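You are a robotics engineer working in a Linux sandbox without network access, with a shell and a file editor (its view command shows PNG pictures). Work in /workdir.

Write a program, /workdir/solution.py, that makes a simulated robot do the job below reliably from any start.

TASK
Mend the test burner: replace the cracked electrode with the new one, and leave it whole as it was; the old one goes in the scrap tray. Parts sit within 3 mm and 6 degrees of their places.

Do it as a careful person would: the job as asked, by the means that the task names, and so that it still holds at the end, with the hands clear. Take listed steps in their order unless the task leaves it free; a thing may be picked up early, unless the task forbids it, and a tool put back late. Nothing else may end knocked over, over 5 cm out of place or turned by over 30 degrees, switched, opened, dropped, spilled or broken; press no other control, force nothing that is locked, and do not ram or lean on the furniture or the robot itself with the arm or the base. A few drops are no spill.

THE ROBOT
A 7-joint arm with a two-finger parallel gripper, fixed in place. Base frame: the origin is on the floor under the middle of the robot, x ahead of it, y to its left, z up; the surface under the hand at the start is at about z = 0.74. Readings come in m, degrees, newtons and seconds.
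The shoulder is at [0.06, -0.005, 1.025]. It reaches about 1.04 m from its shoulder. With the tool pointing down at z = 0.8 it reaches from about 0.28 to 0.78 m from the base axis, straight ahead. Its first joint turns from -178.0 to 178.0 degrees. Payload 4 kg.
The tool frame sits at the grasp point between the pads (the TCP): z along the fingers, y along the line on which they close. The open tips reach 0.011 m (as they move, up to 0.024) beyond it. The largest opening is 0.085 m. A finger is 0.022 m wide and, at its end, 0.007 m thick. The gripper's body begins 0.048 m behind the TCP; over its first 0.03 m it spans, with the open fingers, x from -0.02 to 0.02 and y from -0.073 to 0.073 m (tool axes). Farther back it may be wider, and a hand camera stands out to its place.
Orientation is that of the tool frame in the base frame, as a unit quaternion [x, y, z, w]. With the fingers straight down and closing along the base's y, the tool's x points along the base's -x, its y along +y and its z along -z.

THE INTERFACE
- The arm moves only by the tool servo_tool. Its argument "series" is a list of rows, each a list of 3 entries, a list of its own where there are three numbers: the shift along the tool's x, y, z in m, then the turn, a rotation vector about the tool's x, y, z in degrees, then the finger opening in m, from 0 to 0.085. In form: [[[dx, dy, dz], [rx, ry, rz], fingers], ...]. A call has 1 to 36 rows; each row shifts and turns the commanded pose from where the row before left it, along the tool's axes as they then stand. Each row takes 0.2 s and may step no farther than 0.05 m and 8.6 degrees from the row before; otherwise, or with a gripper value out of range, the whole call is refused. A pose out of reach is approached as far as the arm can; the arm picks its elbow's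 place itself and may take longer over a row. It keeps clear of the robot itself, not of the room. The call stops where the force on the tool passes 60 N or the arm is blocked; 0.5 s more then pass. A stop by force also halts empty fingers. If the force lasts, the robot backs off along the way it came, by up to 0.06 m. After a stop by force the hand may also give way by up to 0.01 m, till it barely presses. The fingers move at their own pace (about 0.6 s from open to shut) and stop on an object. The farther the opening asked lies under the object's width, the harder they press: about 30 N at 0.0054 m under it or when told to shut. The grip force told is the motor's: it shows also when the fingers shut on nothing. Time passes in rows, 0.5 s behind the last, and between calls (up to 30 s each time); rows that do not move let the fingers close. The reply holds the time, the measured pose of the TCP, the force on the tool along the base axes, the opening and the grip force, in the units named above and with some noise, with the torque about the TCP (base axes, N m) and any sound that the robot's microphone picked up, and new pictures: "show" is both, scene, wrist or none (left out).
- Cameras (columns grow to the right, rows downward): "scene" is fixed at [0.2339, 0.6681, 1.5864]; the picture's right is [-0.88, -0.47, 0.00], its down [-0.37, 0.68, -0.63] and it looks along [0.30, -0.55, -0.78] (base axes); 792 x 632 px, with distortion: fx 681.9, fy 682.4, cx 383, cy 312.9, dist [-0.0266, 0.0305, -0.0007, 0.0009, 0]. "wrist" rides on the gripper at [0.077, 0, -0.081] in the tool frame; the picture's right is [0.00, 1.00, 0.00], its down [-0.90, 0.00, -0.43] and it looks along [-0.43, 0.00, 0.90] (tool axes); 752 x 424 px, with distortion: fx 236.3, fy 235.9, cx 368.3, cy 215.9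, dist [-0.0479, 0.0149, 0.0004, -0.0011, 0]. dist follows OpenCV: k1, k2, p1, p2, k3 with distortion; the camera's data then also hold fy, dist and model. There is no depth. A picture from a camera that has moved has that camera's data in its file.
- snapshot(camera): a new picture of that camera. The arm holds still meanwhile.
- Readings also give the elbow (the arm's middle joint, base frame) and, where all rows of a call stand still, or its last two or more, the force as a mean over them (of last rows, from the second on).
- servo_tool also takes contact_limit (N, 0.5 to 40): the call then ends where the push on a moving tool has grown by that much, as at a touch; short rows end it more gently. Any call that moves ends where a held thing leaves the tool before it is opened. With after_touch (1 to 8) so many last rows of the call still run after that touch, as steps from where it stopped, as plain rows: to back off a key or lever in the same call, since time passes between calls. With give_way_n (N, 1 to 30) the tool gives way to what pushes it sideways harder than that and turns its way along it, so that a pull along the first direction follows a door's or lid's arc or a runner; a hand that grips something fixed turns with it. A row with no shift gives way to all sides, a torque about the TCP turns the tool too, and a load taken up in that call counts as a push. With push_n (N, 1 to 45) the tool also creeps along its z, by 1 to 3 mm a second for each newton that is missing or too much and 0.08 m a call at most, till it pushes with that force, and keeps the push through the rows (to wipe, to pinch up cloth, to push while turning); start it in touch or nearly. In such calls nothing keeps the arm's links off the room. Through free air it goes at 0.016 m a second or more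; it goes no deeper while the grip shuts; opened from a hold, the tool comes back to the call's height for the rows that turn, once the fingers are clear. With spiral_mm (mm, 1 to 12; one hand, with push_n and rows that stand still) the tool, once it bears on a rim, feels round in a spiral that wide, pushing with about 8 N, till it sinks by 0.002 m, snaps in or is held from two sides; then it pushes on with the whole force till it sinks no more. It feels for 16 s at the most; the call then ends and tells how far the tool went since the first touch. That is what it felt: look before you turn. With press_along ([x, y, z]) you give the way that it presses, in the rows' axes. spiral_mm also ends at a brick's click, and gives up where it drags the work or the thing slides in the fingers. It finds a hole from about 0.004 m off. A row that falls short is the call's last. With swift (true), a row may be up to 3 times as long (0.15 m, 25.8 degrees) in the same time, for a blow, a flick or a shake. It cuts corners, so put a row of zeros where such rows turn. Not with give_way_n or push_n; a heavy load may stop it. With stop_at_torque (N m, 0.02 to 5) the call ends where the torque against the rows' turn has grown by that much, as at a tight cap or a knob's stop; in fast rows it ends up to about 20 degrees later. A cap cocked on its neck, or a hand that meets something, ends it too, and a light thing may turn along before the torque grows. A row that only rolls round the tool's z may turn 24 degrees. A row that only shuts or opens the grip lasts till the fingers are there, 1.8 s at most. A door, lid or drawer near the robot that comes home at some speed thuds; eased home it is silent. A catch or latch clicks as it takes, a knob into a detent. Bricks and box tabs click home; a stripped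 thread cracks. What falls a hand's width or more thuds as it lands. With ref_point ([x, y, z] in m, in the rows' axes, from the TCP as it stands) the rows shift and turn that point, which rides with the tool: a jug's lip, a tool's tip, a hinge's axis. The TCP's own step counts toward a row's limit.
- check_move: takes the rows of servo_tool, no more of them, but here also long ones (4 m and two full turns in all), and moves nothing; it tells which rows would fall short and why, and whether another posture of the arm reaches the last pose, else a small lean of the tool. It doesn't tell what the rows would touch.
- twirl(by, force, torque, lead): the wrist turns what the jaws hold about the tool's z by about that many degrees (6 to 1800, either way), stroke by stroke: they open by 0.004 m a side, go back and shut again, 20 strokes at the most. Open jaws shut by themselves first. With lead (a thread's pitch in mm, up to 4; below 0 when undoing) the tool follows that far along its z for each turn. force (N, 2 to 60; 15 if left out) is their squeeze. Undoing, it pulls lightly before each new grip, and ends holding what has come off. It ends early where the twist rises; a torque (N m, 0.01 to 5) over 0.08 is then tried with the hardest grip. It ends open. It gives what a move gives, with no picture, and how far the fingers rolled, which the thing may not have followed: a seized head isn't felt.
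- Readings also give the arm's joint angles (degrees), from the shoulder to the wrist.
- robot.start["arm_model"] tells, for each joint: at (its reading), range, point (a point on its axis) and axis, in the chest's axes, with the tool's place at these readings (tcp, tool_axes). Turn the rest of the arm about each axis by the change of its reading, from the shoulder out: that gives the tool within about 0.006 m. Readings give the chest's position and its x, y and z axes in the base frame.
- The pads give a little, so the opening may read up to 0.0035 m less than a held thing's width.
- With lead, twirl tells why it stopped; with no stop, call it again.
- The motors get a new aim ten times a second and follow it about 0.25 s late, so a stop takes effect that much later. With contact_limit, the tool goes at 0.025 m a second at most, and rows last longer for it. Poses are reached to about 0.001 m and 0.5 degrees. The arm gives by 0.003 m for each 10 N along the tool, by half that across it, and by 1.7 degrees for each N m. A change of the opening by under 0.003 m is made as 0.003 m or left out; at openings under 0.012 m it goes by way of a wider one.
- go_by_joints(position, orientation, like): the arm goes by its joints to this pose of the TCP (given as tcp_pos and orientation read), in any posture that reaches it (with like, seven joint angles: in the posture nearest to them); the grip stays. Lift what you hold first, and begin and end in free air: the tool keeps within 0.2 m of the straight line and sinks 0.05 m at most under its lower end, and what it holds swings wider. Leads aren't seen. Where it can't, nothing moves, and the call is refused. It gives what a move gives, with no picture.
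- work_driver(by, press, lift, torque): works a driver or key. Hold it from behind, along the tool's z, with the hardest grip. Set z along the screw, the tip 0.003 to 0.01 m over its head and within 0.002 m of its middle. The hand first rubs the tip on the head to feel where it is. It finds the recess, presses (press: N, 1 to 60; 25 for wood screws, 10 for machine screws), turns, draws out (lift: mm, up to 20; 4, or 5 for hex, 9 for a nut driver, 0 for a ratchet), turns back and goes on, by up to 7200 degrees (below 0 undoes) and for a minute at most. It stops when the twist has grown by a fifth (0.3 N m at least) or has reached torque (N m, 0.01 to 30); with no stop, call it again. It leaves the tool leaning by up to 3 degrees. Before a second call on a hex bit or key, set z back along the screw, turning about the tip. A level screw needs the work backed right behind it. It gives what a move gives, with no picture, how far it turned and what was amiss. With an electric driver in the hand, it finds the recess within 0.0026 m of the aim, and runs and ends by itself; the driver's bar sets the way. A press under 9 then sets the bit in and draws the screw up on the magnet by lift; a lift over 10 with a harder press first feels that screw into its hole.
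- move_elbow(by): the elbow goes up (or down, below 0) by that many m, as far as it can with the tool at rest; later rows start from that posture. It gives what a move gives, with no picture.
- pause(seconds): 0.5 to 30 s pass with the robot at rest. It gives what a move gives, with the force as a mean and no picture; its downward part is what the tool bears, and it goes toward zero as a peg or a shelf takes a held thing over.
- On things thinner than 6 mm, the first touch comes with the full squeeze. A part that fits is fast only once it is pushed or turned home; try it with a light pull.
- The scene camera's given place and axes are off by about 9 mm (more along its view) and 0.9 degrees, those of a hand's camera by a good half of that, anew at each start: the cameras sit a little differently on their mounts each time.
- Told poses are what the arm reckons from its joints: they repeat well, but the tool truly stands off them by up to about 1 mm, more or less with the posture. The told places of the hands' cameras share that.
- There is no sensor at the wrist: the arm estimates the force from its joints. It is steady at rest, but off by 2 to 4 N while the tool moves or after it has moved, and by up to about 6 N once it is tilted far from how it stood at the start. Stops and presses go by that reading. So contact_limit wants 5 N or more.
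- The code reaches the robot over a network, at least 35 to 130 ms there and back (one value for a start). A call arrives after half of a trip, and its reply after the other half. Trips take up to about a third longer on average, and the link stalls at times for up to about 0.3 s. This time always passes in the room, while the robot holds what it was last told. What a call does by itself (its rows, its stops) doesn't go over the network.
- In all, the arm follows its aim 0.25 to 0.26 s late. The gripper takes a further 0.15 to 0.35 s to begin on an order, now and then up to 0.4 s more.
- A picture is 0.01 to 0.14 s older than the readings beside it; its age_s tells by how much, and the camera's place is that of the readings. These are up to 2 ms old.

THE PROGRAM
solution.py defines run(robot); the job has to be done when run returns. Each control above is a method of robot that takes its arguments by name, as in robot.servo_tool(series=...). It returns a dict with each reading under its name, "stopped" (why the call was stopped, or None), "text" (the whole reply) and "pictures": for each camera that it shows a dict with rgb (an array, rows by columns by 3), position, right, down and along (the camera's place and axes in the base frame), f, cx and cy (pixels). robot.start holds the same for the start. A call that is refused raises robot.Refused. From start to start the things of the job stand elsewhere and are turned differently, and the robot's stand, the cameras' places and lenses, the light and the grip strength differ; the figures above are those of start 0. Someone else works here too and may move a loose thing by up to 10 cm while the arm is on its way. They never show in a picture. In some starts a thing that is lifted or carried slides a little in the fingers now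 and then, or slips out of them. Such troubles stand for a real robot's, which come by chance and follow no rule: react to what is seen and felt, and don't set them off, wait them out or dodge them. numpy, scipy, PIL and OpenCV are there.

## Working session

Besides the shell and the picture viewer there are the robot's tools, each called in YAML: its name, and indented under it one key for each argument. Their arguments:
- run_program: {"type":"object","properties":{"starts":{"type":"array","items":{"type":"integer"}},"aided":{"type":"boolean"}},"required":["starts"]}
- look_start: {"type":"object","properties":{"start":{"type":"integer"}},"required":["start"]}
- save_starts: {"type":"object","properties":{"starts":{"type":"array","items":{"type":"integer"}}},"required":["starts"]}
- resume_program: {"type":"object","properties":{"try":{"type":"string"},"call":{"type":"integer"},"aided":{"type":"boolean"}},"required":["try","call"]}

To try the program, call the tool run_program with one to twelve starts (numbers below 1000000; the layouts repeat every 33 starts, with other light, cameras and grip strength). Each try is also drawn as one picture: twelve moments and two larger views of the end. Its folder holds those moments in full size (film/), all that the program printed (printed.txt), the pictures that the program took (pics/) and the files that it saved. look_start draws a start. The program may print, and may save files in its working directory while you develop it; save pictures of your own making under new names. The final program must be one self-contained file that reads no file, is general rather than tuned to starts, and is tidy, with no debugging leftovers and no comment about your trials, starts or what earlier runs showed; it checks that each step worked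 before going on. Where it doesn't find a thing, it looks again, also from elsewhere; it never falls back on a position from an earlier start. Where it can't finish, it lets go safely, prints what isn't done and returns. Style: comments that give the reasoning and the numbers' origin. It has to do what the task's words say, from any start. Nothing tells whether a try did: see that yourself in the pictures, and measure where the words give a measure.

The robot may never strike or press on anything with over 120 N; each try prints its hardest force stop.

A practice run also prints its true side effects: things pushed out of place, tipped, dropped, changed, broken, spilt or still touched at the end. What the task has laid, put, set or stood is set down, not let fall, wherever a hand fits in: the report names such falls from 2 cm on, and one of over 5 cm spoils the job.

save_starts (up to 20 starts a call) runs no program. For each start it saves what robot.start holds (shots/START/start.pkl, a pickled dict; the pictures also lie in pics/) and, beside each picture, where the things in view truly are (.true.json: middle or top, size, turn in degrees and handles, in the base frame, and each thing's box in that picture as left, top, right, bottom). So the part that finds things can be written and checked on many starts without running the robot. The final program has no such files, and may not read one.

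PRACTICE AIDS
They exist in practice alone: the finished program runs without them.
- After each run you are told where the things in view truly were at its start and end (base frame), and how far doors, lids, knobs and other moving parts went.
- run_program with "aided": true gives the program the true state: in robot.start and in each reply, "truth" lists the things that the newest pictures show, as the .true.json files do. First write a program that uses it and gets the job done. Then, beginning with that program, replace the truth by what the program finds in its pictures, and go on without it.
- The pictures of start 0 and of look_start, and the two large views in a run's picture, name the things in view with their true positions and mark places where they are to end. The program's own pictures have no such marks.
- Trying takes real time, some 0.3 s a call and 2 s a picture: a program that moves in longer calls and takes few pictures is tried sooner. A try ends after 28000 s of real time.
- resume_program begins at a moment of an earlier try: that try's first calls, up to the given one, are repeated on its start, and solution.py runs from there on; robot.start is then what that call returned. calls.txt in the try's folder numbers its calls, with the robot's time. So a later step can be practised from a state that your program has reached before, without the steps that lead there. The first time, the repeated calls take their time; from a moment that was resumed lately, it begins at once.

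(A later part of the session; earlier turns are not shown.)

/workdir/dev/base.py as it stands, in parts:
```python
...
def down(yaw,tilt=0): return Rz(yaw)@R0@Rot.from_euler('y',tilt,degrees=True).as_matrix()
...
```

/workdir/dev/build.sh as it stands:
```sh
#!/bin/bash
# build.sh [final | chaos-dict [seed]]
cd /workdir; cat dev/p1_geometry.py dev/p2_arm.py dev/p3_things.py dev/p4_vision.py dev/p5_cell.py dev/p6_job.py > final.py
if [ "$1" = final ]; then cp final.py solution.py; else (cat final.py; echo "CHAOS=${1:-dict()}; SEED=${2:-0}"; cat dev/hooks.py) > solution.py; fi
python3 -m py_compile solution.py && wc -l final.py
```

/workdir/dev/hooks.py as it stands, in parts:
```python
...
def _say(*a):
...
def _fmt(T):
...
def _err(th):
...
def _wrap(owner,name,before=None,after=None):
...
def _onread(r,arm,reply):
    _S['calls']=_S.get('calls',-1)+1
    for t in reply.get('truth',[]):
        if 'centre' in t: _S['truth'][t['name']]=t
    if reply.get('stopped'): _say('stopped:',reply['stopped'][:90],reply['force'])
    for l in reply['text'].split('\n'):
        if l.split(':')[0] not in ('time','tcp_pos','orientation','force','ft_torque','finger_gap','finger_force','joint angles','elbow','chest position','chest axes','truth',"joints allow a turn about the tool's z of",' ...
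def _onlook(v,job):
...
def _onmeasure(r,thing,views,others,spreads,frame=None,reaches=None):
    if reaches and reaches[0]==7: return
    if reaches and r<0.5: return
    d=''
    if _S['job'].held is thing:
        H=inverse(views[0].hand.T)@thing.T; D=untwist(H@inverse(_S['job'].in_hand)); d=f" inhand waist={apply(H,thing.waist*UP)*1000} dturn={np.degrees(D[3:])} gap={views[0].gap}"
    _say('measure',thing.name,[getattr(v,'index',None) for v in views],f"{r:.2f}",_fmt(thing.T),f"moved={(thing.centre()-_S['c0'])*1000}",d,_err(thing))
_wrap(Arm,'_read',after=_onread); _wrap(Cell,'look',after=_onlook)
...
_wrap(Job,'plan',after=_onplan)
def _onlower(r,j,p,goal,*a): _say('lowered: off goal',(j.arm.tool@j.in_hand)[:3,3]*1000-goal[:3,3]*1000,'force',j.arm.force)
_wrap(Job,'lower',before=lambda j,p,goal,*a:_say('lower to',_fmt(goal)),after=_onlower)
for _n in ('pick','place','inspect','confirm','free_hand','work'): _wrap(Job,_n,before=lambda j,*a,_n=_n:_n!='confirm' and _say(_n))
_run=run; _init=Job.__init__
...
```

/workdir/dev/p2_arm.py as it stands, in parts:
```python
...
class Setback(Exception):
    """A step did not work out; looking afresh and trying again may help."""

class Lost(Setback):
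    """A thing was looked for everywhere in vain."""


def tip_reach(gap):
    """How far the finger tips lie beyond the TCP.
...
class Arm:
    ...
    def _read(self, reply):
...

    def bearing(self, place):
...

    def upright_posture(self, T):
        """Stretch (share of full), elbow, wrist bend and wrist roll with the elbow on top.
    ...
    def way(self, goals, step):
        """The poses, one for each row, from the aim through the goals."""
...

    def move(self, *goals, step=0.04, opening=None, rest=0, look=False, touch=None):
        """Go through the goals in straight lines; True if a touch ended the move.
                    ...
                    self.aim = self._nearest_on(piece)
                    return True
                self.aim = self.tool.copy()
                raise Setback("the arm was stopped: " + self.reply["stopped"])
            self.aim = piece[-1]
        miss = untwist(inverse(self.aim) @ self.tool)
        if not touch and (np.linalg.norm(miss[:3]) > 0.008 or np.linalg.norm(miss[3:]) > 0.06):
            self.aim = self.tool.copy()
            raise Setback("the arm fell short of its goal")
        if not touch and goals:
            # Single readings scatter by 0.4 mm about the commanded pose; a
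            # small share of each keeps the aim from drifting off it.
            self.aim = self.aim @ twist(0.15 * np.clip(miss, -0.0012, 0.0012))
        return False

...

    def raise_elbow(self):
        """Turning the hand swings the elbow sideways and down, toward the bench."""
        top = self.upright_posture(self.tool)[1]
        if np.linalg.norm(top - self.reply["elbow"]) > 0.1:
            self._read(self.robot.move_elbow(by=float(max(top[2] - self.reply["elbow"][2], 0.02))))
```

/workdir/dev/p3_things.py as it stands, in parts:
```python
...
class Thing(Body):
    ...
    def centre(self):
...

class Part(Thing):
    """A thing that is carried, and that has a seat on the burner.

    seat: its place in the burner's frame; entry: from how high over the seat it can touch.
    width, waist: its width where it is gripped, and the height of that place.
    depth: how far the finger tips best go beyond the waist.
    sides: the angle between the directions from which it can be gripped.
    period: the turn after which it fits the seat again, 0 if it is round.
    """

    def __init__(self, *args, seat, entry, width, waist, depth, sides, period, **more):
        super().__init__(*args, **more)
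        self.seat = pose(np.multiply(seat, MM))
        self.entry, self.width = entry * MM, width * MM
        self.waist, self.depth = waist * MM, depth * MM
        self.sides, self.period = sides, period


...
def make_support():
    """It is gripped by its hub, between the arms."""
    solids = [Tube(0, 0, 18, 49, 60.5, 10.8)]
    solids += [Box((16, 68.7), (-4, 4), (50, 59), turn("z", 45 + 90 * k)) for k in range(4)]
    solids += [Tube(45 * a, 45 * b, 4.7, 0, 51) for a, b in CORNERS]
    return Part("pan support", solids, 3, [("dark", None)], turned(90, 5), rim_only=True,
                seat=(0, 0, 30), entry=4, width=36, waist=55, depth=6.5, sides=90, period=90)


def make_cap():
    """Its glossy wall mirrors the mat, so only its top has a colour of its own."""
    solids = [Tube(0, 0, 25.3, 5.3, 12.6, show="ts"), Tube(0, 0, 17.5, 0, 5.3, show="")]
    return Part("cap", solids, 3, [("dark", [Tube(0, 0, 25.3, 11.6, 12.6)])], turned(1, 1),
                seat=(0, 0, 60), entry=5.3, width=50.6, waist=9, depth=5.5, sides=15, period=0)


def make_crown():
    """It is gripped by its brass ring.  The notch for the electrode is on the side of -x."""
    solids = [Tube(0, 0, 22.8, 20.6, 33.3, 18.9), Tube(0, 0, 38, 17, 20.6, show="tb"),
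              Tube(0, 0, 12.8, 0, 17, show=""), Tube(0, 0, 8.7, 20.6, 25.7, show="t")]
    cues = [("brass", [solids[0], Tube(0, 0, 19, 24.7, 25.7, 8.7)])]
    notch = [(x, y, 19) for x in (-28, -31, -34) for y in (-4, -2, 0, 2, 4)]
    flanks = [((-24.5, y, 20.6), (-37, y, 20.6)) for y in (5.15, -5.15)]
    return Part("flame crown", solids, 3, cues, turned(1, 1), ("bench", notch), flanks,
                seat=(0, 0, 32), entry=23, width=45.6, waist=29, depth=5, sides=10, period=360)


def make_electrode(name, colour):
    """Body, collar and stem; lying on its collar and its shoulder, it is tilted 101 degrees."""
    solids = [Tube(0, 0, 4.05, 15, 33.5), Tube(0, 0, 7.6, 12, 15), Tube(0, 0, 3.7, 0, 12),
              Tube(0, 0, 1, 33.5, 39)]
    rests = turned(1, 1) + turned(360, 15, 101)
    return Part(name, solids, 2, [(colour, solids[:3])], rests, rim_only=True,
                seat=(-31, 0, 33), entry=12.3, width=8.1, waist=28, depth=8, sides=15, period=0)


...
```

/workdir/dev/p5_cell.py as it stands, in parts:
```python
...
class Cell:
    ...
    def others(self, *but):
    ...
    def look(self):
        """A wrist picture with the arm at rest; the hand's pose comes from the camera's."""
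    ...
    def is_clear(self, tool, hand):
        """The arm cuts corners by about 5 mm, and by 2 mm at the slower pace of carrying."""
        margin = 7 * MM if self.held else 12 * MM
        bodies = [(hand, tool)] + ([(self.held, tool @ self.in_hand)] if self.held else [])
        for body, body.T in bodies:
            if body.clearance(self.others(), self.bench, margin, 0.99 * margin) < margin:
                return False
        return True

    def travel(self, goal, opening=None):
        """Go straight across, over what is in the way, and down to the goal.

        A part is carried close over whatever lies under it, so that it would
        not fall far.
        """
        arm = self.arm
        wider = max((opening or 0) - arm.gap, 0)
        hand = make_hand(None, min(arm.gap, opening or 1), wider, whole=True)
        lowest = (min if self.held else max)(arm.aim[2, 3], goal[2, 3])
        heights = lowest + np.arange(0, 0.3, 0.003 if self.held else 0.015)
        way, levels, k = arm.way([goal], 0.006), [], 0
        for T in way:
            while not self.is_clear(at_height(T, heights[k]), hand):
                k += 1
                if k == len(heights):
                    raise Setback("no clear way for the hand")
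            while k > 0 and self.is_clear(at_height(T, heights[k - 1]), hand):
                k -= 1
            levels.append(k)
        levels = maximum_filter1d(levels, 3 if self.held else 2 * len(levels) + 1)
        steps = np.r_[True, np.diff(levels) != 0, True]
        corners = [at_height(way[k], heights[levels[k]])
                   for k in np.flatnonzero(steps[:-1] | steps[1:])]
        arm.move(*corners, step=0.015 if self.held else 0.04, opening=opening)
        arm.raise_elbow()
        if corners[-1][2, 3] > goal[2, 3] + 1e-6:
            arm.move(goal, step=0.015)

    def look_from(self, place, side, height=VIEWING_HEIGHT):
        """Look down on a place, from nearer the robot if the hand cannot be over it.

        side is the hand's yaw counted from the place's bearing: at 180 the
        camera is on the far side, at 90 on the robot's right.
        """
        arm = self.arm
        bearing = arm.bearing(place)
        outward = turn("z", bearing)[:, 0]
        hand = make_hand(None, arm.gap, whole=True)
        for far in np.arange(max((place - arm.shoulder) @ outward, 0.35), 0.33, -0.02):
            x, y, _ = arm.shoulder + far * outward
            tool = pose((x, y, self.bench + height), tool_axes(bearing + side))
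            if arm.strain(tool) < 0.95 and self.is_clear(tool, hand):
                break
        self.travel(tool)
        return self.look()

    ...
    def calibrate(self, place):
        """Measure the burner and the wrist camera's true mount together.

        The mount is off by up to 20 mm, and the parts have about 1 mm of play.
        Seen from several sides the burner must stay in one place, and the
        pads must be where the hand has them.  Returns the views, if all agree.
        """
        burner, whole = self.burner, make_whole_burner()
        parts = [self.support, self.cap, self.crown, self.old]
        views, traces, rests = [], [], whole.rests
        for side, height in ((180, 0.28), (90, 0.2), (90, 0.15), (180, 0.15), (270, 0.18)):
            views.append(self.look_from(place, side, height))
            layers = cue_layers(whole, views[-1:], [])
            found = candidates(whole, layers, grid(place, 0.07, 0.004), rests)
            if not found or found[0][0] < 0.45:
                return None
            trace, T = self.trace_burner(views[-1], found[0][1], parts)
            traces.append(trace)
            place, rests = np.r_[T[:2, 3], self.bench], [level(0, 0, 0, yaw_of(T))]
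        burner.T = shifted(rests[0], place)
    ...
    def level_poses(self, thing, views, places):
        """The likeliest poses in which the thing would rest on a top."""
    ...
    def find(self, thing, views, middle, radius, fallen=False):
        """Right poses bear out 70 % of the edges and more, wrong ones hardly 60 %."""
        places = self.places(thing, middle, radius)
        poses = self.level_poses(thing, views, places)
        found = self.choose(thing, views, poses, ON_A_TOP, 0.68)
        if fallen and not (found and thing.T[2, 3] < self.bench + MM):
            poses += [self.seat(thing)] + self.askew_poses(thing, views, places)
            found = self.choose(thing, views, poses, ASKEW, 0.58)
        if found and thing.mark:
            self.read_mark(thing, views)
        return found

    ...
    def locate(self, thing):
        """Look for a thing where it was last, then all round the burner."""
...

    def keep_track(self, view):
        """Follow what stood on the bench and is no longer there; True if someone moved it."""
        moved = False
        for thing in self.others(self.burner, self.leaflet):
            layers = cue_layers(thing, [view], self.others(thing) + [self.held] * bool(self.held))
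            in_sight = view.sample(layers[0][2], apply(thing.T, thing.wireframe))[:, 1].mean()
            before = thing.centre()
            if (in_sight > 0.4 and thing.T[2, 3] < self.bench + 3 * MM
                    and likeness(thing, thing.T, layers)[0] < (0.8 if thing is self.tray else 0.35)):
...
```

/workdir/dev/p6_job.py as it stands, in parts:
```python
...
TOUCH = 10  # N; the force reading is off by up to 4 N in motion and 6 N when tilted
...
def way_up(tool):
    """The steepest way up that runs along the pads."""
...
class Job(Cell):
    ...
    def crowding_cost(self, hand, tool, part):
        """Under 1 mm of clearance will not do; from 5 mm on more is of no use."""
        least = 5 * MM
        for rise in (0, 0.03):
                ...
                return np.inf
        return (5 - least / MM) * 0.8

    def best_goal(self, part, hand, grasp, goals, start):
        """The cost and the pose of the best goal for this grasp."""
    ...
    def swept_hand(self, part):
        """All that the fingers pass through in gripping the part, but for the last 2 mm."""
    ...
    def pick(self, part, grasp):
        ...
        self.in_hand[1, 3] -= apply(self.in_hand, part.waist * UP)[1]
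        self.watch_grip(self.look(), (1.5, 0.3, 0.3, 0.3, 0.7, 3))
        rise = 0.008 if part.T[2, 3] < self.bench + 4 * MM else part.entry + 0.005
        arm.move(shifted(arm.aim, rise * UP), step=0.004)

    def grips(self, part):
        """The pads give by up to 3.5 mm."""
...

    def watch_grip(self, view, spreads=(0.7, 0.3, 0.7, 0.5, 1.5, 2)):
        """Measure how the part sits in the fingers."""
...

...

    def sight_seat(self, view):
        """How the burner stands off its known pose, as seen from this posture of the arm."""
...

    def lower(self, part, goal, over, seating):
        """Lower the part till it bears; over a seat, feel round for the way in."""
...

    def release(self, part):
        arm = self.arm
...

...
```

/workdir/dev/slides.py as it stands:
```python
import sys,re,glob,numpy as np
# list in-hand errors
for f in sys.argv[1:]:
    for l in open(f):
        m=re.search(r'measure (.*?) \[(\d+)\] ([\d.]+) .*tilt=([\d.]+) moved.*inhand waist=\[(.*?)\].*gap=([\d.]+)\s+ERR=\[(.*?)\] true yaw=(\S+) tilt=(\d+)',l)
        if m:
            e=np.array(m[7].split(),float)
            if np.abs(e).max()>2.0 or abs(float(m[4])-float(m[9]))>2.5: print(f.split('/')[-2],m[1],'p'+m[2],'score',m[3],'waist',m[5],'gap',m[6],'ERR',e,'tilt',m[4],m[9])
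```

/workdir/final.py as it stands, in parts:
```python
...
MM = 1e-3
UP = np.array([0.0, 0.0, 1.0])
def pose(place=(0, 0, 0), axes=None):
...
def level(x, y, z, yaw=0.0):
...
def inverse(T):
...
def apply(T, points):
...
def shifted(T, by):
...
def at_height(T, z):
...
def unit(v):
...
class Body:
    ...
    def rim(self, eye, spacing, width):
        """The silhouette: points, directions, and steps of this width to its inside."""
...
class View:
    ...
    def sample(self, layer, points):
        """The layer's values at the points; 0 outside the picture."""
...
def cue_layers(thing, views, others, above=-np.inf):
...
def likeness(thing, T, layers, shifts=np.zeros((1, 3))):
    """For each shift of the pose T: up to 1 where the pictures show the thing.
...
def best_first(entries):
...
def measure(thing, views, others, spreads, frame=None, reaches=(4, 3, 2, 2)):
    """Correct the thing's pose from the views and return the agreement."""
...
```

```bash
cd /workdir/dev; cat > ed.py <<'E'
def sub(f,a,b):
    s=open(f).read(); assert s.count(a)==1,(f,a,s.count(a)); open(f,'w').write(s.replace(a,b))
def between(f,a,b,new):
    s=open(f).read(); i=s.index(a); j=s.index(b,i) if b else len(s); open(f,'w').write(s[:i]+new+s[j:])
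E
python3 - <<'E'
from ed import *
sub('p3_things.py','''    seat: its place in the burner's frame; entry: from how high over the seat it can touch.
''','''    seat: its place in the burner's frame; entry: from how high over the seat it can touch.
    slack: if it bears less high than this over the seat, it is in and not on a rim.
''')
sub('p3_things.py','seat, entry, width,','seat, entry, slack, width,')
sub('p3_things.py','self.entry, self.width = entry * MM, width * MM','self.entry, self.slack, self.width = entry * MM, slack * MM, width * MM')
sub('p3_things.py','seat=(0, 0, 30), entry=4, width=36, waist=55, depth=6.5, sides=90, period=90)','seat=(0, 0, 30), entry=4, slack=2.3,\n                width=36, waist=55, depth=8.5, sides=90, period=90)')
sub('p3_things.py','seat=(0, 0, 60), entry=5.3, width=50.6, waist=9, depth=5.5, sides=15, period=0)','seat=(0, 0, 60), entry=5.3, slack=3,\n                width=50.6, waist=9, depth=6.5, sides=15, period=0)')
sub('p3_things.py','seat=(0, 0, 32), entry=23, width=45.6, waist=29, depth=5, sides=10, period=360)','seat=(0, 0, 32), entry=23, slack=9,\n                width=45.6, waist=29, depth=6.3, sides=10, period=360)')
sub('p3_things.py','seat=(-31, 0, 33), entry=12.3, width=8.1, waist=28, depth=8, sides=15, period=0)','seat=(-31, 0, 33), entry=12.3, slack=9,\n                width=8.1, waist=28, depth=8, sides=15, period=0)')
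# arm
sub('p2_arm.py','''class Lost(Setback):''','''class FellShort(Setback):
    """The arm could not follow a row, as when its elbow has swung toward the robot's mast."""


class Lost(Setback):''')
sub('p2_arm.py','raise Setback("the arm fell short of its goal")','raise FellShort("the arm fell short of its goal")')
between('p2_arm.py','    def raise_elbow(',None,'''    def raise_elbow(self, tolerance=0.1):
        """Turning the hand swings the elbow sideways and down, toward the bench."""
        top = self.upright_posture(self.tool)[1]
        if np.linalg.norm(top - self.reply["elbow"]) > tolerance:
            self._read(self.robot.move_elbow(by=float(max(top[2] - self.reply["elbow"][2], 0.02))))

    def swing_toward(self, place):
        """Turn the whole arm about its first joint, which takes it away from the robot's mast."""
        pivot = pose(self.shoulder)
        by = self.bearing(place) - self.bearing(self.aim[:3, 3])
        self.move(*(pivot @ level(0, 0, 0, share * by) @ inverse(pivot) @ self.aim
                    for share in np.linspace(0, 1, 2 + int(abs(by) / 6))[1:]))
''')
sub('p5_cell.py','''        """The arm cuts corners by about 5 mm, and by 2 mm at the slower pace of carrying."""
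        margin = 7 * MM if self.held else 12 * MM''','''        """The arm cuts corners by 5 mm; carrying, by 2 mm, but the part may slide down."""
        margin = 9 * MM if self.held else 12 * MM''')
sub('p5_cell.py','''    def travel(self, goal, opening=None):
        """Go straight across, over what is in the way, and down to the goal.

        A part is carried close over whatever lies under it, so that it would
        not fall far.
        """
''','''    def travel(self, goal, opening=None):
        """Go straight across, over what is in the way, and down to the goal."""
        arm = self.arm
        for tries_left in (2, 1, 0):
            try:
                arm.move(*self.route(goal, opening), step=0.015 if self.held else 0.04,
                         opening=opening)
                break
            except FellShort:
                if not tries_left:
                    raise
                arm.raise_elbow(0.0)
        arm.raise_elbow()
        if arm.aim[2, 3] > goal[2, 3] + 0.5 * MM:
            arm.move(goal, step=0.015)

    def route(self, goal, opening):
        """The corners of the way to over the goal.

        The empty hand keeps to one height.  A part is carried close over
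        whatever lies under it, so that it would not fall far.
        """
''')
between('p5_cell.py','        corners = [at_height(way[k]','    def look_from(','''        return [at_height(way[k], heights[levels[k]]) for k in np.flatnonzero(steps[:-1] | steps[1:])]

''')
sub('p5_cell.py','''        views, traces, rests = [], [], whole.rests
''','''        views, traces, rests = [], [], whole.rests
        self.arm.swing_toward(place)
''')
sub('p5_cell.py','''        poses = self.level_poses(thing, views, places)
''','''        poses = self.level_poses(thing, views, places) + [thing.T] * (thing.T is not None)
''')
between('p5_cell.py','    def keep_track(',None,'''    def sighting(self, thing, view):
        """The share of the thing's known place that is in sight, and its likeness there."""
        layers = cue_layers(thing, [view], self.others(thing) + [self.held] * bool(self.held))
        in_sight = view.sample(layers[0][2], apply(thing.T, thing.wireframe))[:, 1].mean()
        return in_sight, likeness(thing, thing.T, layers)[0]

    def keep_track(self, view):
        """Follow what stood on the bench and is plainly gone; True if someone has moved it."""
        moved = False
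        for thing in self.others(self.burner, self.leaflet):
            before, (in_sight, like) = thing.centre(), self.sighting(thing, view)
            if thing.T[2, 3] < self.bench + 3 * MM and in_sight > 0.8 and like < 0.3:
                self.find(thing, [view], before, 0.13)
                moved |= np.linalg.norm(thing.centre() - before) > 5 * MM
        return moved
''')
sub('p6_job.py','''        """Under 1 mm of clearance will not do; from 5 mm on more is of no use."""
        least = 5 * MM''','''        """Under 1 mm of clearance will not do; from 4 mm on more is of no use."""
        least = 4 * MM''')
sub('p6_job.py','return (5 - least / MM) * 0.8','return 0.35 * (4 - least / MM) ** 2')
sub('p6_job.py','''        self.watch_grip(self.look(), (1.5, 0.3, 0.3, 0.3, 0.7, 3))
''','''        self.watch_grip(self.look(), (1.5, 0.3, 0.3, 0.3, 0.7, 3), slides=[0])
''')
between('p6_job.py','    def watch_grip(','    def sight_seat(','''    def watch_grip(self, view, spreads=(0.7, 0.3, 0.7, 0.5, 1.5, 2), slides=(0, 3, 6, 9)):
        """Measure how the part sits in the fingers; it may have slid down by some mm."""
        part, tool = self.held, view.hand.T
        if not self.grips(part):
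            raise Setback(f"the {part.name} has left the fingers")
        frame, tries = tool @ pose((0, 0, tip_reach(part.width) - part.depth)), []
        for slide in slides:
            part.T = shifted(tool @ self.in_hand, -slide * MM * way_up(tool))
            score = measure(part, [view], [], spreads, frame)
            tries.append((score - 0.1 * (slide > 0), part.T))
        part.T = best_first(tries)[0][1]
        self.in_hand = inverse(tool) @ part.T

    def place(self, part, goals):
        """Look from over the goal before going down: the tray or a neighbour may have moved."""
        arm, hand = self.arm, self.swept_hand(part)
        hover = {self.on_seat: part.entry + 0.011, self.in_tray: 0.04}.get(goals, 0.011)
        self.watch_grip(self.look())
        for _ in range(3):
            _, goal = self.best_goal(part, hand, inverse(self.in_hand), goals(part), arm.aim)
            if goal is None:
                raise Setback(f"the {part.name} cannot be set down as it is held")
            self.travel(shifted(goal @ inverse(self.in_hand), hover * UP))
            view = self.look()
            self.watch_grip(view)
            if goals == self.in_tray and self.sighting(self.tray, view)[1] < 0.85:
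                self.locate(self.tray)
            elif not self.keep_track(view):
                break
        else:
            raise Setback(f"the place for the {part.name} is not to be trusted")
        if goals == self.on_seat:
            self.feel_in(part, self.sight_seat(view) @ goal)
        else:
            self.lower(part, goal, 0.005)
        self.release(part)

''')
between('p6_job.py','    def lower(','    def release(','''    def lower(self, part, goal, over):
        """Lower the part from this far over the goal till it bears; returns how high that is."""
        arm, tool = self.arm, goal @ inverse(self.in_hand)
        arm.move(shifted(tool, over * UP), step=0.004)
        arm.move(shifted(tool, -0.006 * UP), step=0.0015, touch=TOUCH)
        if not self.grips(part):
            raise Setback(f"the {part.name} has left the fingers")
        return arm.tool[2, 3] - tool[2, 3]

    def feel_in(self, part, goal):
        """Try the seat, and if the part bears on a rim, try again a little to each side.

        The wrist camera tells least along its own view, which slants along the tool's x.
        """
        arm, over = self.arm, part.entry + 0.005
        across = unit(arm.aim[:3, 1] * [1, 1, 0])
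        for x, y in [(0, 0), (1, 0), (-1, 0), (0, 1), (0, -1), (2, 0), (-2, 0),
                     (1, 1), (-1, -1), (1, -1), (-1, 1), (3, 0), (-3, 0)]:
            aside = 1.1 * MM * (x * np.cross(across, UP) + y * across)
            height = self.lower(part, shifted(goal, aside), over)
            if height < part.slack:
                return
            arm.move(shifted(arm.aim, (over + 0.003 - height) * UP), step=0.004)
            self.watch_grip(self.look())
        raise Setback(f"the {part.name} did not go down into its place")

''')
between('hooks.py','def _onlower(','for _n in',"""_wrap(Job,'lower',after=lambda r,j,p,goal,*a:_say('lowered to',_fmt(goal),f'height={r*1000:.1f}','force',j.arm.force))
def _onwatch(r,j,v,*a,**k):
    th=j.held; H=j.in_hand; _say('grip',th.name,[v.index],' '.join(f'{s:.2f}' for s in _S.pop('ws',[])),_fmt(th.T),f"inhand waist={apply(H,th.waist*UP)*1000} gap={v.gap}",_err(th))
_wrap(Job,'watch_grip',after=_onwatch)
""")
between('hooks.py',"    d=''\n","    _say('measure'","""    d=''
    if _S['job'].held is thing: _S.setdefault('ws',[]).append(r); return
""")
sub('hooks.py',"and l.strip(): _say('TEXT'","and l.strip() and not l.startswith('stopped in'): _say('TEXT'")
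sub('hooks.py',"if reply.get('stopped'): _say","if reply.get('stopped') and 'as much as' not in reply['stopped']: _say")
open('slides.py','w').write('''import sys,re,glob,numpy as np
for f in sys.argv[1:]:
    last=None
    for l in open(f):
        if 'TRANSFER' in l: last=None
        m=re.search(r'grip (.*?) \\[(\\d+)\\] ([\\d. ]+) uvz.*tilt=([\\d.]+) inhand waist=\\[(.*?)\\] gap=([\\d.]+)(?:\\s+ERR=\\[(.*?)\\] true yaw=(\\S+) tilt=(\\d+))?',l)
        if m:
            e=np.array((m[7] or '0').split(),float); w=np.array(m[5].split(),float)
            if np.abs(e).max()>2.0 or (m[9] and abs(float(m[4])-float(m[9]))>2.5) or (last is not None and np.abs(w-last).max()>1.5): print(f.split('/')[-2],m[1],'p'+m[2],'scores',m[3],'moved',None if last is None else (w-last).round(1),'ERR',e,'tilt',m[4],m[9])
            last=w
''')
E
python3 t10.py | head -5; ./build.sh
```

```text
pan support [-139.81  160.17    0.  ] 0.09466743469238281
cap [-39.81 160.05   0.  ] 0.2855815887451172
flame crown [ -50.19 -159.94    0.  ] 0.2892589569091797
0.726909875869751
   fail on_seat 0.1507115364074707
1633 final.py
```

run_program:
  starts: [6,7,11,14,15,18,20,24,26,28]
  aided: true

```text
start 6: the program ran to its end; ended at 2 s after 2 calls; force stops 0; side effects: none; picture: runs/015_start6/film.png
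truly, at the start (base frame, m): new electrode middle [0.263, 0.435, 0.759], turned -120.0 degrees; flame crown middle [0.368, 0.438, 0.789], turned -135.0 degrees; enamel cap middle [0.368, 0.438, 0.807], turned -45.0 degrees; pan support middle [0.368, 0.438, 0.801], turned -45.0 degrees; cracked electrode middle [0.346, 0.416, 0.792], turned -45.0 degrees; scrap tray top [0.191, 0.686, 0.746], turned -45.0 degrees
truly, at the end (base frame, m): new electrode middle [0.263, 0.435, 0.759], turned -120.0 degrees; flame crown middle [0.368, 0.438, 0.789], turned -135.0 degrees; enamel cap middle [0.368, 0.438, 0.807], turned -45.0 degrees; pan support middle [0.368, 0.438, 0.801], turned -45.0 degrees; cracked electrode middle [0.346, 0.416, 0.792], turned -45.0 degrees; scrap tray top [0.191, 0.686, 0.746], turned -45.0 degrees
setback -1 the arm fell short of its goal
Not done: the arm fell short of its goal.

start 7: the program ran to its end; ended at 3 s after 2 calls; force stops 0; side effects: none; picture: runs/015_start7/film.png
truly, at the start (base frame, m): new electrode middle [0.459, 0.527, 0.759], turned 128.0 degrees; flame crown middle [0.368, 0.509, 0.789], turned -135.0 degrees; enamel cap middle [0.368, 0.509, 0.807], turned -45.0 degrees; pan support middle [0.368, 0.509, 0.801], turned -45.0 degrees; cracked electrode middle [0.346, 0.487, 0.792], turned -45.0 degrees; scrap tray top [0.191, 0.757, 0.746], turned -45.0 degrees
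truly, at the end (base frame, m): new electrode middle [0.459, 0.527, 0.759], turned 128.0 degrees; flame crown middle [0.368, 0.509, 0.789], turned -135.0 degrees; enamel cap middle [0.368, 0.509, 0.807], turned -45.0 degrees; pan support middle [0.368, 0.509, 0.801], turned -45.0 degrees; cracked electrode middle [0.346, 0.487, 0.792], turned -45.0 degrees; scrap tray top [0.191, 0.757, 0.746], turned -45.0 degrees
setback -1 the arm fell short of its goal
Not done: the arm fell short of its goal.

start 11: the program ran to its end; ended at 436 s after 197 calls; force stops 0; side effects: none; picture: runs/015_start11/film.png
truly, at the start (base frame, m): new electrode middle [0.685, 0.349, 0.759], turned 11.0 degrees; flame crown middle [0.439, 0.438, 0.789], turned -135.0 degrees; enamel cap middle [0.438, 0.438, 0.807], turned -45.0 degrees; pan support middle [0.438, 0.438, 0.801], turned -45.0 degrees; cracked electrode middle [0.417, 0.416, 0.792], turned -45.0 degrees; scrap tray top [0.262, 0.686, 0.746], turned -45.0 degrees; scrap tray middle [0.262, 0.686, 0.757], turned -45.0 degrees
truly, at the end (base frame, m): new electrode middle [0.416, 0.417, 0.792], turned 15.0 degrees; flame crown middle [0.438, 0.439, 0.789], turned -136.0 degrees; enamel cap middle [0.438, 0.438, 0.807], turned -45.0 degrees; pan support middle [0.439, 0.439, 0.801], turned -45.0 degrees; cracked electrode middle [0.261, 0.687, 0.765], turned -45.0 degrees; scrap tray top [0.262, 0.686, 0.746], turned -45.0 degrees; electrode board middle [0.615, 0.332, 0.749], turned -45.0 degrees; leaflet middle [0.709, 0.588, 0.873], turned -39.0 degrees; scrap tray middle [0.262, 0.686, 0.757], turned -45.0 degrees
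setback 45 the arm was stopped: stopped in row 7: the held thing left the tool; the commanded pose is now the measured one
The burner is whole again with the new electrode; the old one is in the scrap tray.

start 14: the program ran to its end; ended at 432 s after 201 calls; force stops 0; side effects: none; picture: runs/015_start14/film.png
truly, at the start (base frame, m): new electrode middle [0.597, 0.132, 0.759], turned -71.0 degrees; flame crown middle [0.52, 0.2, 0.789], turned 180.0 degrees; enamel cap middle [0.52, 0.2, 0.807], turned -90.0 degrees; pan support middle [0.52, 0.2, 0.801], turned -90.0 degrees; cracked electrode middle [0.489, 0.2, 0.792], turned -90.0 degrees; scrap tray top [0.57, 0.5, 0.746], turned -90.0 degrees
truly, at the end (base frame, m): new electrode middle [0.489, 0.199, 0.792], turned -74.0 degrees; flame crown middle [0.52, 0.199, 0.789], turned 179.0 degrees; enamel cap middle [0.52, 0.199, 0.807], turned -95.0 degrees; pan support middle [0.52, 0.199, 0.801], turned -90.0 degrees; cracked electrode middle [0.57, 0.5, 0.765], turned -130.0 degrees; scrap tray top [0.57, 0.5, 0.746], turned -90.0 degrees; electrode board middle [0.57, 0.0, 0.749], turned -90.0 degrees; leaflet middle [0.804, 0.151, 0.873], turned -102.0 degrees; scrap tray middle [0.57, 0.5, 0.757], turned -90.0 degrees
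setback 27 the flame crown is not where it was set down
The burner is whole again with the new electrode; the old one is in the scrap tray.

start 15: the program ran to its end; ended at 420 s after 181 calls; force stops 0; side effects: none; picture: runs/015_start15/film.png
truly, at the start (base frame, m): new electrode middle [0.417, 0.379, 0.759], turned 100.0 degrees; flame crown middle [0.439, 0.509, 0.789], turned -135.0 degrees; enamel cap middle [0.439, 0.509, 0.807], turned -45.0 degrees; pan support middle [0.439, 0.509, 0.801], turned -45.0 degrees; cracked electrode middle [0.417, 0.487, 0.792], turned -45.0 degrees; scrap tray top [0.262, 0.757, 0.746], turned -45.0 degrees
truly, at the end (base frame, m): new electrode middle [0.416, 0.487, 0.792], turned 122.0 degrees; flame crown middle [0.439, 0.508, 0.789], turned -137.0 degrees; enamel cap middle [0.438, 0.509, 0.807], turned -45.0 degrees; pan support middle [0.439, 0.51, 0.801], turned -45.0 degrees; cracked electrode middle [0.262, 0.758, 0.765], turned 2.0 degrees; scrap tray top [0.262, 0.757, 0.746], turned -45.0 degrees; electrode board middle [0.615, 0.403, 0.749], turned -45.0 degrees; leaflet middle [0.638, 0.712, 0.873], turned -49.0 degrees; scrap tray middle [0.262, 0.757, 0.757], turned -45.0 degrees
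setback 27 the flame crown is not where it was set down
The burner is whole again with the new electrode; the old one is in the scrap tray.

start 18: the program ran to its end; ended at 474 s after 212 calls; force stops 0; side effects: none; picture: runs/015_start18/film.png
truly, at the start (base frame, m): new electrode middle [0.331, 0.381, 0.759], turned 142.0 degrees; flame crown middle [0.333, 0.545, 0.789], turned -135.0 degrees; enamel cap middle [0.332, 0.544, 0.807], turned -45.0 degrees; pan support middle [0.332, 0.544, 0.801], turned -45.0 degrees; cracked electrode middle [0.311, 0.522, 0.792], turned -45.0 degrees; scrap tray top [0.156, 0.792, 0.746], turned -45.0 degrees
truly, at the end (base frame, m): new electrode middle [0.311, 0.523, 0.792], turned 138.0 degrees; flame crown middle [0.333, 0.545, 0.789], turned -135.0 degrees; enamel cap middle [0.333, 0.544, 0.807], turned -45.0 degrees; pan support middle [0.333, 0.545, 0.801], turned -45.0 degrees; cracked electrode middle [0.156, 0.793, 0.765], turned 111.0 degrees; scrap tray top [0.156, 0.792, 0.746], turned -45.0 degrees; electrode board middle [0.509, 0.438, 0.749], turned -45.0 degrees; leaflet middle [0.41, 0.784, 0.873], turned -46.0 degrees; scrap tray middle [0.156, 0.792, 0.757], turned -45.0 degrees
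setback 27 the flame crown is not where it was set down
setback 36 the cracked electrode cannot be set down as it is held
The burner is whole again with the new electrode; the old one is in the scrap tray.

start 20: the program ran to its end; ended at 388 s after 175 calls; force stops 0; side effects: none; picture: runs/015_start20/film.png
truly, at the start (base frame, m): new electrode middle [0.636, 0.376, 0.759], turned 84.0 degrees; flame crown middle [0.368, 0.438, 0.789], turned -135.0 degrees; enamel cap middle [0.368, 0.438, 0.807], turned -45.0 degrees; pan support middle [0.368, 0.438, 0.801], turned -45.0 degrees; cracked electrode middle [0.346, 0.416, 0.792], turned -45.0 degrees; scrap tray top [0.191, 0.686, 0.746], turned -45.0 degrees; electrode board middle [0.545, 0.332, 0.749], turned -45.0 degrees; leaflet middle [0.653, 0.554, 0.873], turned -45.0 degrees
truly, at the end (base frame, m): new electrode middle [0.346, 0.417, 0.792], turned 68.0 degrees; flame crown middle [0.368, 0.439, 0.789], turned -137.0 degrees; enamel cap middle [0.368, 0.438, 0.807], turned -45.0 degrees; pan support middle [0.367, 0.439, 0.801], turned -45.0 degrees; cracked electrode middle [0.191, 0.688, 0.765], turned 15.0 degrees; scrap tray top [0.191, 0.686, 0.746], turned -45.0 degrees; electrode board middle [0.545, 0.332, 0.749], turned -45.0 degrees; leaflet middle [0.653, 0.554, 0.873], turned -45.0 degrees; scrap tray middle [0.191, 0.686, 0.757], turned -45.0 degrees
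The burner is whole again with the new electrode; the old one is in the scrap tray.

start 24: the program ran to its end; ended at 420 s after 182 calls; force stops 0; side effects: none; picture: runs/015_start24/film.png
truly, at the start (base frame, m): new electrode middle [0.45, 0.503, 0.759], turned -72.0 degrees; flame crown middle [0.297, 0.509, 0.789], turned -135.0 degrees; enamel cap middle [0.297, 0.509, 0.807], turned -45.0 degrees; pan support middle [0.297, 0.509, 0.801], turned -45.0 degrees; cracked electrode middle [0.275, 0.487, 0.792], turned -45.0 degrees; scrap tray top [0.12, 0.757, 0.746], turned -45.0 degrees
truly, at the end (base frame, m): new electrode middle [0.276, 0.487, 0.792], turned -66.0 degrees; flame crown middle [0.297, 0.509, 0.789], turned -135.0 degrees; enamel cap middle [0.297, 0.509, 0.807], turned -45.0 degrees; pan support middle [0.297, 0.51, 0.801], turned -45.0 degrees; cracked electrode middle [0.12, 0.758, 0.765], turned -64.0 degrees; scrap tray top [0.12, 0.757, 0.746], turned -45.0 degrees; electrode board middle [0.474, 0.403, 0.749], turned -45.0 degrees; leaflet middle [0.493, 0.675, 0.873], turned -53.0 degrees; scrap tray middle [0.12, 0.757, 0.757], turned -45.0 degrees
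setback 13 the pan support is not where it was set down
The burner is whole again with the new electrode; the old one is in the scrap tray.

start 26: the program ran to its end; ended at 393 s after 176 calls; force stops 0; side effects: none; picture: runs/015_start26/film.png
truly, at the start (base frame, m): new electrode middle [0.442, -0.026, 0.759], turned -74.0 degrees; flame crown middle [0.52, 0.05, 0.789], turned 180.0 degrees; enamel cap middle [0.52, 0.05, 0.807], turned -90.0 degrees; pan support middle [0.52, 0.05, 0.801], turned -90.0 degrees; cracked electrode middle [0.489, 0.05, 0.792], turned -90.0 degrees; scrap tray top [0.57, 0.35, 0.746], turned -90.0 degrees; electrode board middle [0.57, -0.15, 0.749], turned -90.0 degrees
truly, at the end (base frame, m): new electrode middle [0.489, 0.049, 0.792], turned -73.0 degrees; flame crown middle [0.521, 0.05, 0.789], turned -179.0 degrees; enamel cap middle [0.52, 0.05, 0.807], turned -90.0 degrees; pan support middle [0.521, 0.05, 0.801], turned -90.0 degrees; cracked electrode middle [0.57, 0.349, 0.765], turned -90.0 degrees; scrap tray top [0.57, 0.35, 0.746], turned -90.0 degrees; electrode board middle [0.57, -0.15, 0.749], turned -90.0 degrees; leaflet middle [0.764, -0.023, 0.873], turned -82.0 degrees; scrap tray middle [0.57, 0.35, 0.757], turned -90.0 degrees
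The burner is whole again with the new electrode; the old one is in the scrap tray.

start 28: the program ran to its end; ended at 405 s after 177 calls; force stops 0; side effects: none; picture: runs/015_start28/film.png
truly, at the start (base frame, m): new electrode middle [0.256, 0.456, 0.759], turned -23.0 degrees; flame crown middle [0.332, 0.545, 0.789], turned -135.0 degrees; enamel cap middle [0.332, 0.544, 0.807], turned -45.0 degrees; pan support middle [0.332, 0.544, 0.801], turned -45.0 degrees; cracked electrode middle [0.31, 0.523, 0.792], turned -45.0 degrees; scrap tray top [0.156, 0.792, 0.746], turned -45.0 degrees; electrode board middle [0.509, 0.438, 0.749], turned -45.0 degrees
truly, at the end (base frame, m): new electrode middle [0.311, 0.523, 0.792], turned -25.0 degrees; flame crown middle [0.333, 0.544, 0.789], turned -135.0 degrees; enamel cap middle [0.332, 0.545, 0.807], turned -45.0 degrees; pan support middle [0.332, 0.545, 0.801], turned -45.0 degrees; cracked electrode middle [0.156, 0.794, 0.765], turned 16.0 degrees; scrap tray top [0.156, 0.792, 0.746], turned -45.0 degrees; leaflet middle [0.532, 0.69, 0.873], turned -36.0 degrees; electrode board middle [0.509, 0.438, 0.749], turned -45.0 degrees; scrap tray middle [0.156, 0.792, 0.757], turned -45.0 degrees
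The burner is whole again with the new electrode; the old one is in the scrap tray.
```

```bash
cd /workdir; ls; ls dev runs; wc -l dev/p*.py; cat dev/build.sh; cat dev/hooks.py
```

```text
__pycache__
dev
final.py
pics
runs
shots
solution.py
start0
survey.py
dev:
base.py
build.sh
c1.py
c2.py
c3.py
cal009.pkl
calib.py
e1.py
e2.py
e3.py
e4.py
e5.py
e6.py
e7.py
ed.py
fit1.pkl
fit2.pkl
fit3.pkl
hooks.py
lib.py
model0.py
mont.py
p1_geometry.py
p1_old.py
p2_arm.py
p3_things.py
p4_vision.py
p5_cell.py
p6_job.py
show.py
slides.py
t0.py
t1.py
t10.py
t11.py
t2.py
t3.py
t4.py
t5.py
t6.py
t7.py
t8.py
t9.py

runs:
002_start1
004_start0
005_start0
006_start0
007_start0
008_start0
009_start16
009_start29
009_start3
009_start32
009_start4
009_start5
010_start0
011_start0
012_start0
013_start1
013_start12
013_start2
014_start10
014_start19
014_start2
014_start6
014_start8
014_start9
015_start11
015_start14
015_start15
015_start18
015_start20
015_start24
015_start26
015_start28
015_start6
015_start7
  252 dev/p1_geometry.py
  202 dev/p1_old.py
  198 dev/p2_arm.py
  171 dev/p3_things.py
  324 dev/p4_vision.py
  312 dev/p5_cell.py
  376 dev/p6_job.py
 1835 total
#!/bin/bash
# build.sh [final | chaos-dict [seed]]
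cd /workdir; cat dev/p1_geometry.py dev/p2_arm.py dev/p3_things.py dev/p4_vision.py dev/p5_cell.py dev/p6_job.py > final.py
if [ "$1" = final ]; then cp final.py solution.py; else (cat final.py; echo "CHAOS=${1:-dict()}; SEED=${2:-0}"; cat dev/hooks.py) > solution.py; fi
python3 -m py_compile solution.py && wc -l final.py


# ======================= development hooks (not in the final file) =======================
import pickle, time, traceback, functools
_LOG=open('log.txt','w'); _REC=[]; _S=dict(job=None,truth={},npic=0,depth=0,t0=time.process_time())
np.set_printoptions(precision=2,suppress=True,linewidth=200)
def _say(*a):
    j=_S['job']; t=j.arm.reply['time'] if j and hasattr(j,'arm') else 0
    print(f"{t:6.1f} c{_S.get('calls',0):<3} p{len(_REC)-1:<3}",' '*_S['depth'],*a,file=_LOG,flush=True)
def _fmt(T):
    j=_S['job']
    if T is None: return 'None'
    B=j.burner.T if j.burner.T is not None else np.eye(4)
    L=inverse(B)@T
    return f"uvz={L[:3,3]*1000} yaw={yaw_of(L):.1f} tilt={tilt_of(L):.1f}"
_NAMES={'cap':'enamel cap'}
def _err(th):
    t=_S['truth'].get(_NAMES.get(th.name,th.name))
    if t is None or th.T is None: return ''
    return f" ERR={(th.centre()-t['centre'])*1000} true yaw={t['yaw']} tilt={t['tilt']}"
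def _wrap(owner,name,before=None,after=None):
    f=owner[name] if isinstance(owner,dict) else getattr(owner,name)
    @functools.wraps(f)
    def g(*a,**k):
        if before: before(*a,**k)
        _S['depth']+=1
        try: r=f(*a,**k)
        except Setback as e:
            if not getattr(e,'said',0): e.said=1; _say('SETBACK',name,e); print('setback',len(_REC)-1,e)
            raise
        finally: _S['depth']-=1
        if after: after(r,*a,**k)
        return r
    if isinstance(owner,dict): owner[name]=g
    else: setattr(owner,name,g)
def _onread(r,arm,reply):
    _S['calls']=_S.get('calls',-1)+1
    for t in reply.get('truth',[]):
        if 'centre' in t: _S['truth'][t['name']]=t
    if reply.get('stopped') and 'as much as' not in reply['stopped']: _say('stopped:',reply['stopped'][:90],reply['force'])
    for l in reply['text'].split('\n'):
        if l.split(':')[0] not in ('time','tcp_pos','orientation','force','ft_torque','finger_gap','finger_force','joint angles','elbow','chest position','chest axes','truth',"joints allow a turn about the tool's z of",'mean force','stopped') and l.strip() and not l.startswith('stopped in'): _say('TEXT',l[:150])
def _onlook(v,job):
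    r=dict(job.arm.reply); p=dict(r['pictures']['wrist']); p['rgb']=cv2.imencode('.png',p['rgb'])[1]; r['pictures']={'wrist':p}
    r.update(hand=v.hand.T,mount=job.mount.T,poses={t.name:t.T for t in job.things},held=job.held and job.held.name,in_hand=job.in_hand,call=_S['calls'],bench=job.bench)
    _REC.append(r); v.index=len(_REC)-1
def _onmeasure(r,thing,views,others,spreads,frame=None,reaches=None):
    if reaches and reaches[0]==7: return
    if reaches and r<0.5: return
    d=''
    if _S['job'].held is thing: _S.setdefault('ws',[]).append(r); return
    _say('measure',thing.name,[getattr(v,'index',None) for v in views],f"{r:.2f}",_fmt(thing.T),f"moved={(thing.centre()-_S['c0'])*1000}",d,_err(thing))
_wrap(Arm,'_read',after=_onread); _wrap(Cell,'look',after=_onlook)
_wrap(globals(),'measure',before=lambda th,*a,**k:_S.update(c0=th.centre()),after=_onmeasure)
_wrap(globals(),'turn_to_mark',after=lambda r,th,*a:_say('mark',th.name,f"{r:.2f}",_fmt(th.T)))
_wrap(Cell,'calibrate',after=lambda r,j,p:_say('calibrate',bool(r),untwist(j.mount.T)[:3]*1000,np.degrees(untwist(j.mount.T)[3:]),None if j.burner.T is None else (j.burner.T[:3,3]*1000,round(yaw_of(j.burner.T),2))))
_wrap(Cell,'choose',after=lambda r,j,th,*a:_say('choose',th.name,r,_fmt(th.T),_err(th)))
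_wrap(Cell,'locate',before=lambda j,th:_say('LOCATE',th.name))
_wrap(Cell,'keep_track',after=lambda r,j,v:r and (_say('MOVED seen'),print('moved seen',len(_REC)-1)))
_wrap(Cell,'travel')
import os
_CH=dict(p=CHAOS,rng=None,armed=False)
_travel=Cell.travel; _move=Arm.move
def _ctravel(self,goal,opening=None):
    if _CH['rng'] is None: _CH['rng']=np.random.default_rng(int(abs(self.robot.start['joint angles'][0]*1e3+self.robot.start['pictures']['wrist']['f']*1e3))+SEED)
    _CH['armed']=bool(self.held) and _CH['rng'].random()<_CH['p'].get(self.held.name,_CH['p'].get('*',0)) and _CH.get('n',0)<_CH['p'].get('max',99)
    return _travel(self,goal,opening)
def _cmove(self,*goals,**k):
    if _CH['armed']:
        _CH['armed']=False; _CH['n']=_CH.get('n',0)+1
        w=self.way(goals,k['step']); xy=np.array([T[:2,3] for T in w]); d=np.linalg.norm(xy-xy[0],axis=1)
        want=_CH['rng'].uniform(0.05,0.95)*d.max(); n=int(np.argmax(d>=want))
        _move(self,*w[1:n+1],step=1.0); j=_S['job']; _say('CHAOS drop',j.held.name,_fmt(self.tool@j.in_hand)); print('chaos',j.held.name)
        _move(self,opening=min(j.held.width+0.02,0.085),rest=5); _move(self,opening=0.0,rest=1) if False else None
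        self.gap=j.held.width+0.02
        raise Setback('chaos drop')
    return _move(self,*goals,**k)
Cell.travel=_ctravel; Arm.move=_cmove
_wrap(Job,'transfer',before=lambda j,p,g:_say('=== TRANSFER',p.name,g.__name__,f"cpu={time.process_time()-_S['t0']:.0f}"))
def _onplan(r,j,p,g):
    if r is None: _say('plan None'); return
    T=p.T@r; l,y=lean_and_yaw(T[:3,:3]); w=apply(inverse(r),p.waist*UP)*1000
    _say('plan',f"rel yaw={(y-j.arm.bearing(T[:3,3]))%360:.0f} lean={np.degrees(np.linalg.norm(l)):.0f} aside={-w[0]:.1f} depth={tip_reach(p.width)*1000-w[2]:.1f} strain={j.arm.strain(T):.2f}")
_wrap(Job,'plan',after=_onplan)
_wrap(Job,'lower',after=lambda r,j,p,goal,*a:_say('lowered to',_fmt(goal),f'height={r*1000:.1f}','force',j.arm.force))
def _onwatch(r,j,v,*a,**k):
    th=j.held; H=j.in_hand; _say('grip',th.name,[v.index],' '.join(f'{s:.2f}' for s in _S.pop('ws',[])),_fmt(th.T),f"inhand waist={apply(H,th.waist*UP)*1000} gap={v.gap}",_err(th))
_wrap(Job,'watch_grip',after=_onwatch)
for _n in ('pick','place','inspect','confirm','free_hand','work'): _wrap(Job,_n,before=lambda j,*a,_n=_n:_n!='confirm' and _say(_n))
_run=run; _init=Job.__init__
def _newinit(self,robot): _S['job']=self; _init(self,robot)
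Job.__init__=_newinit
def run(robot):
    try: _run(robot)
    except Exception: print(traceback.format_exc()[-1500:]); _say(traceback.format_exc())
    _say('END',f"cpu={time.process_time()-_S['t0']:.0f}")
    pickle.dump(_REC,open('log.pkl','wb'))
```

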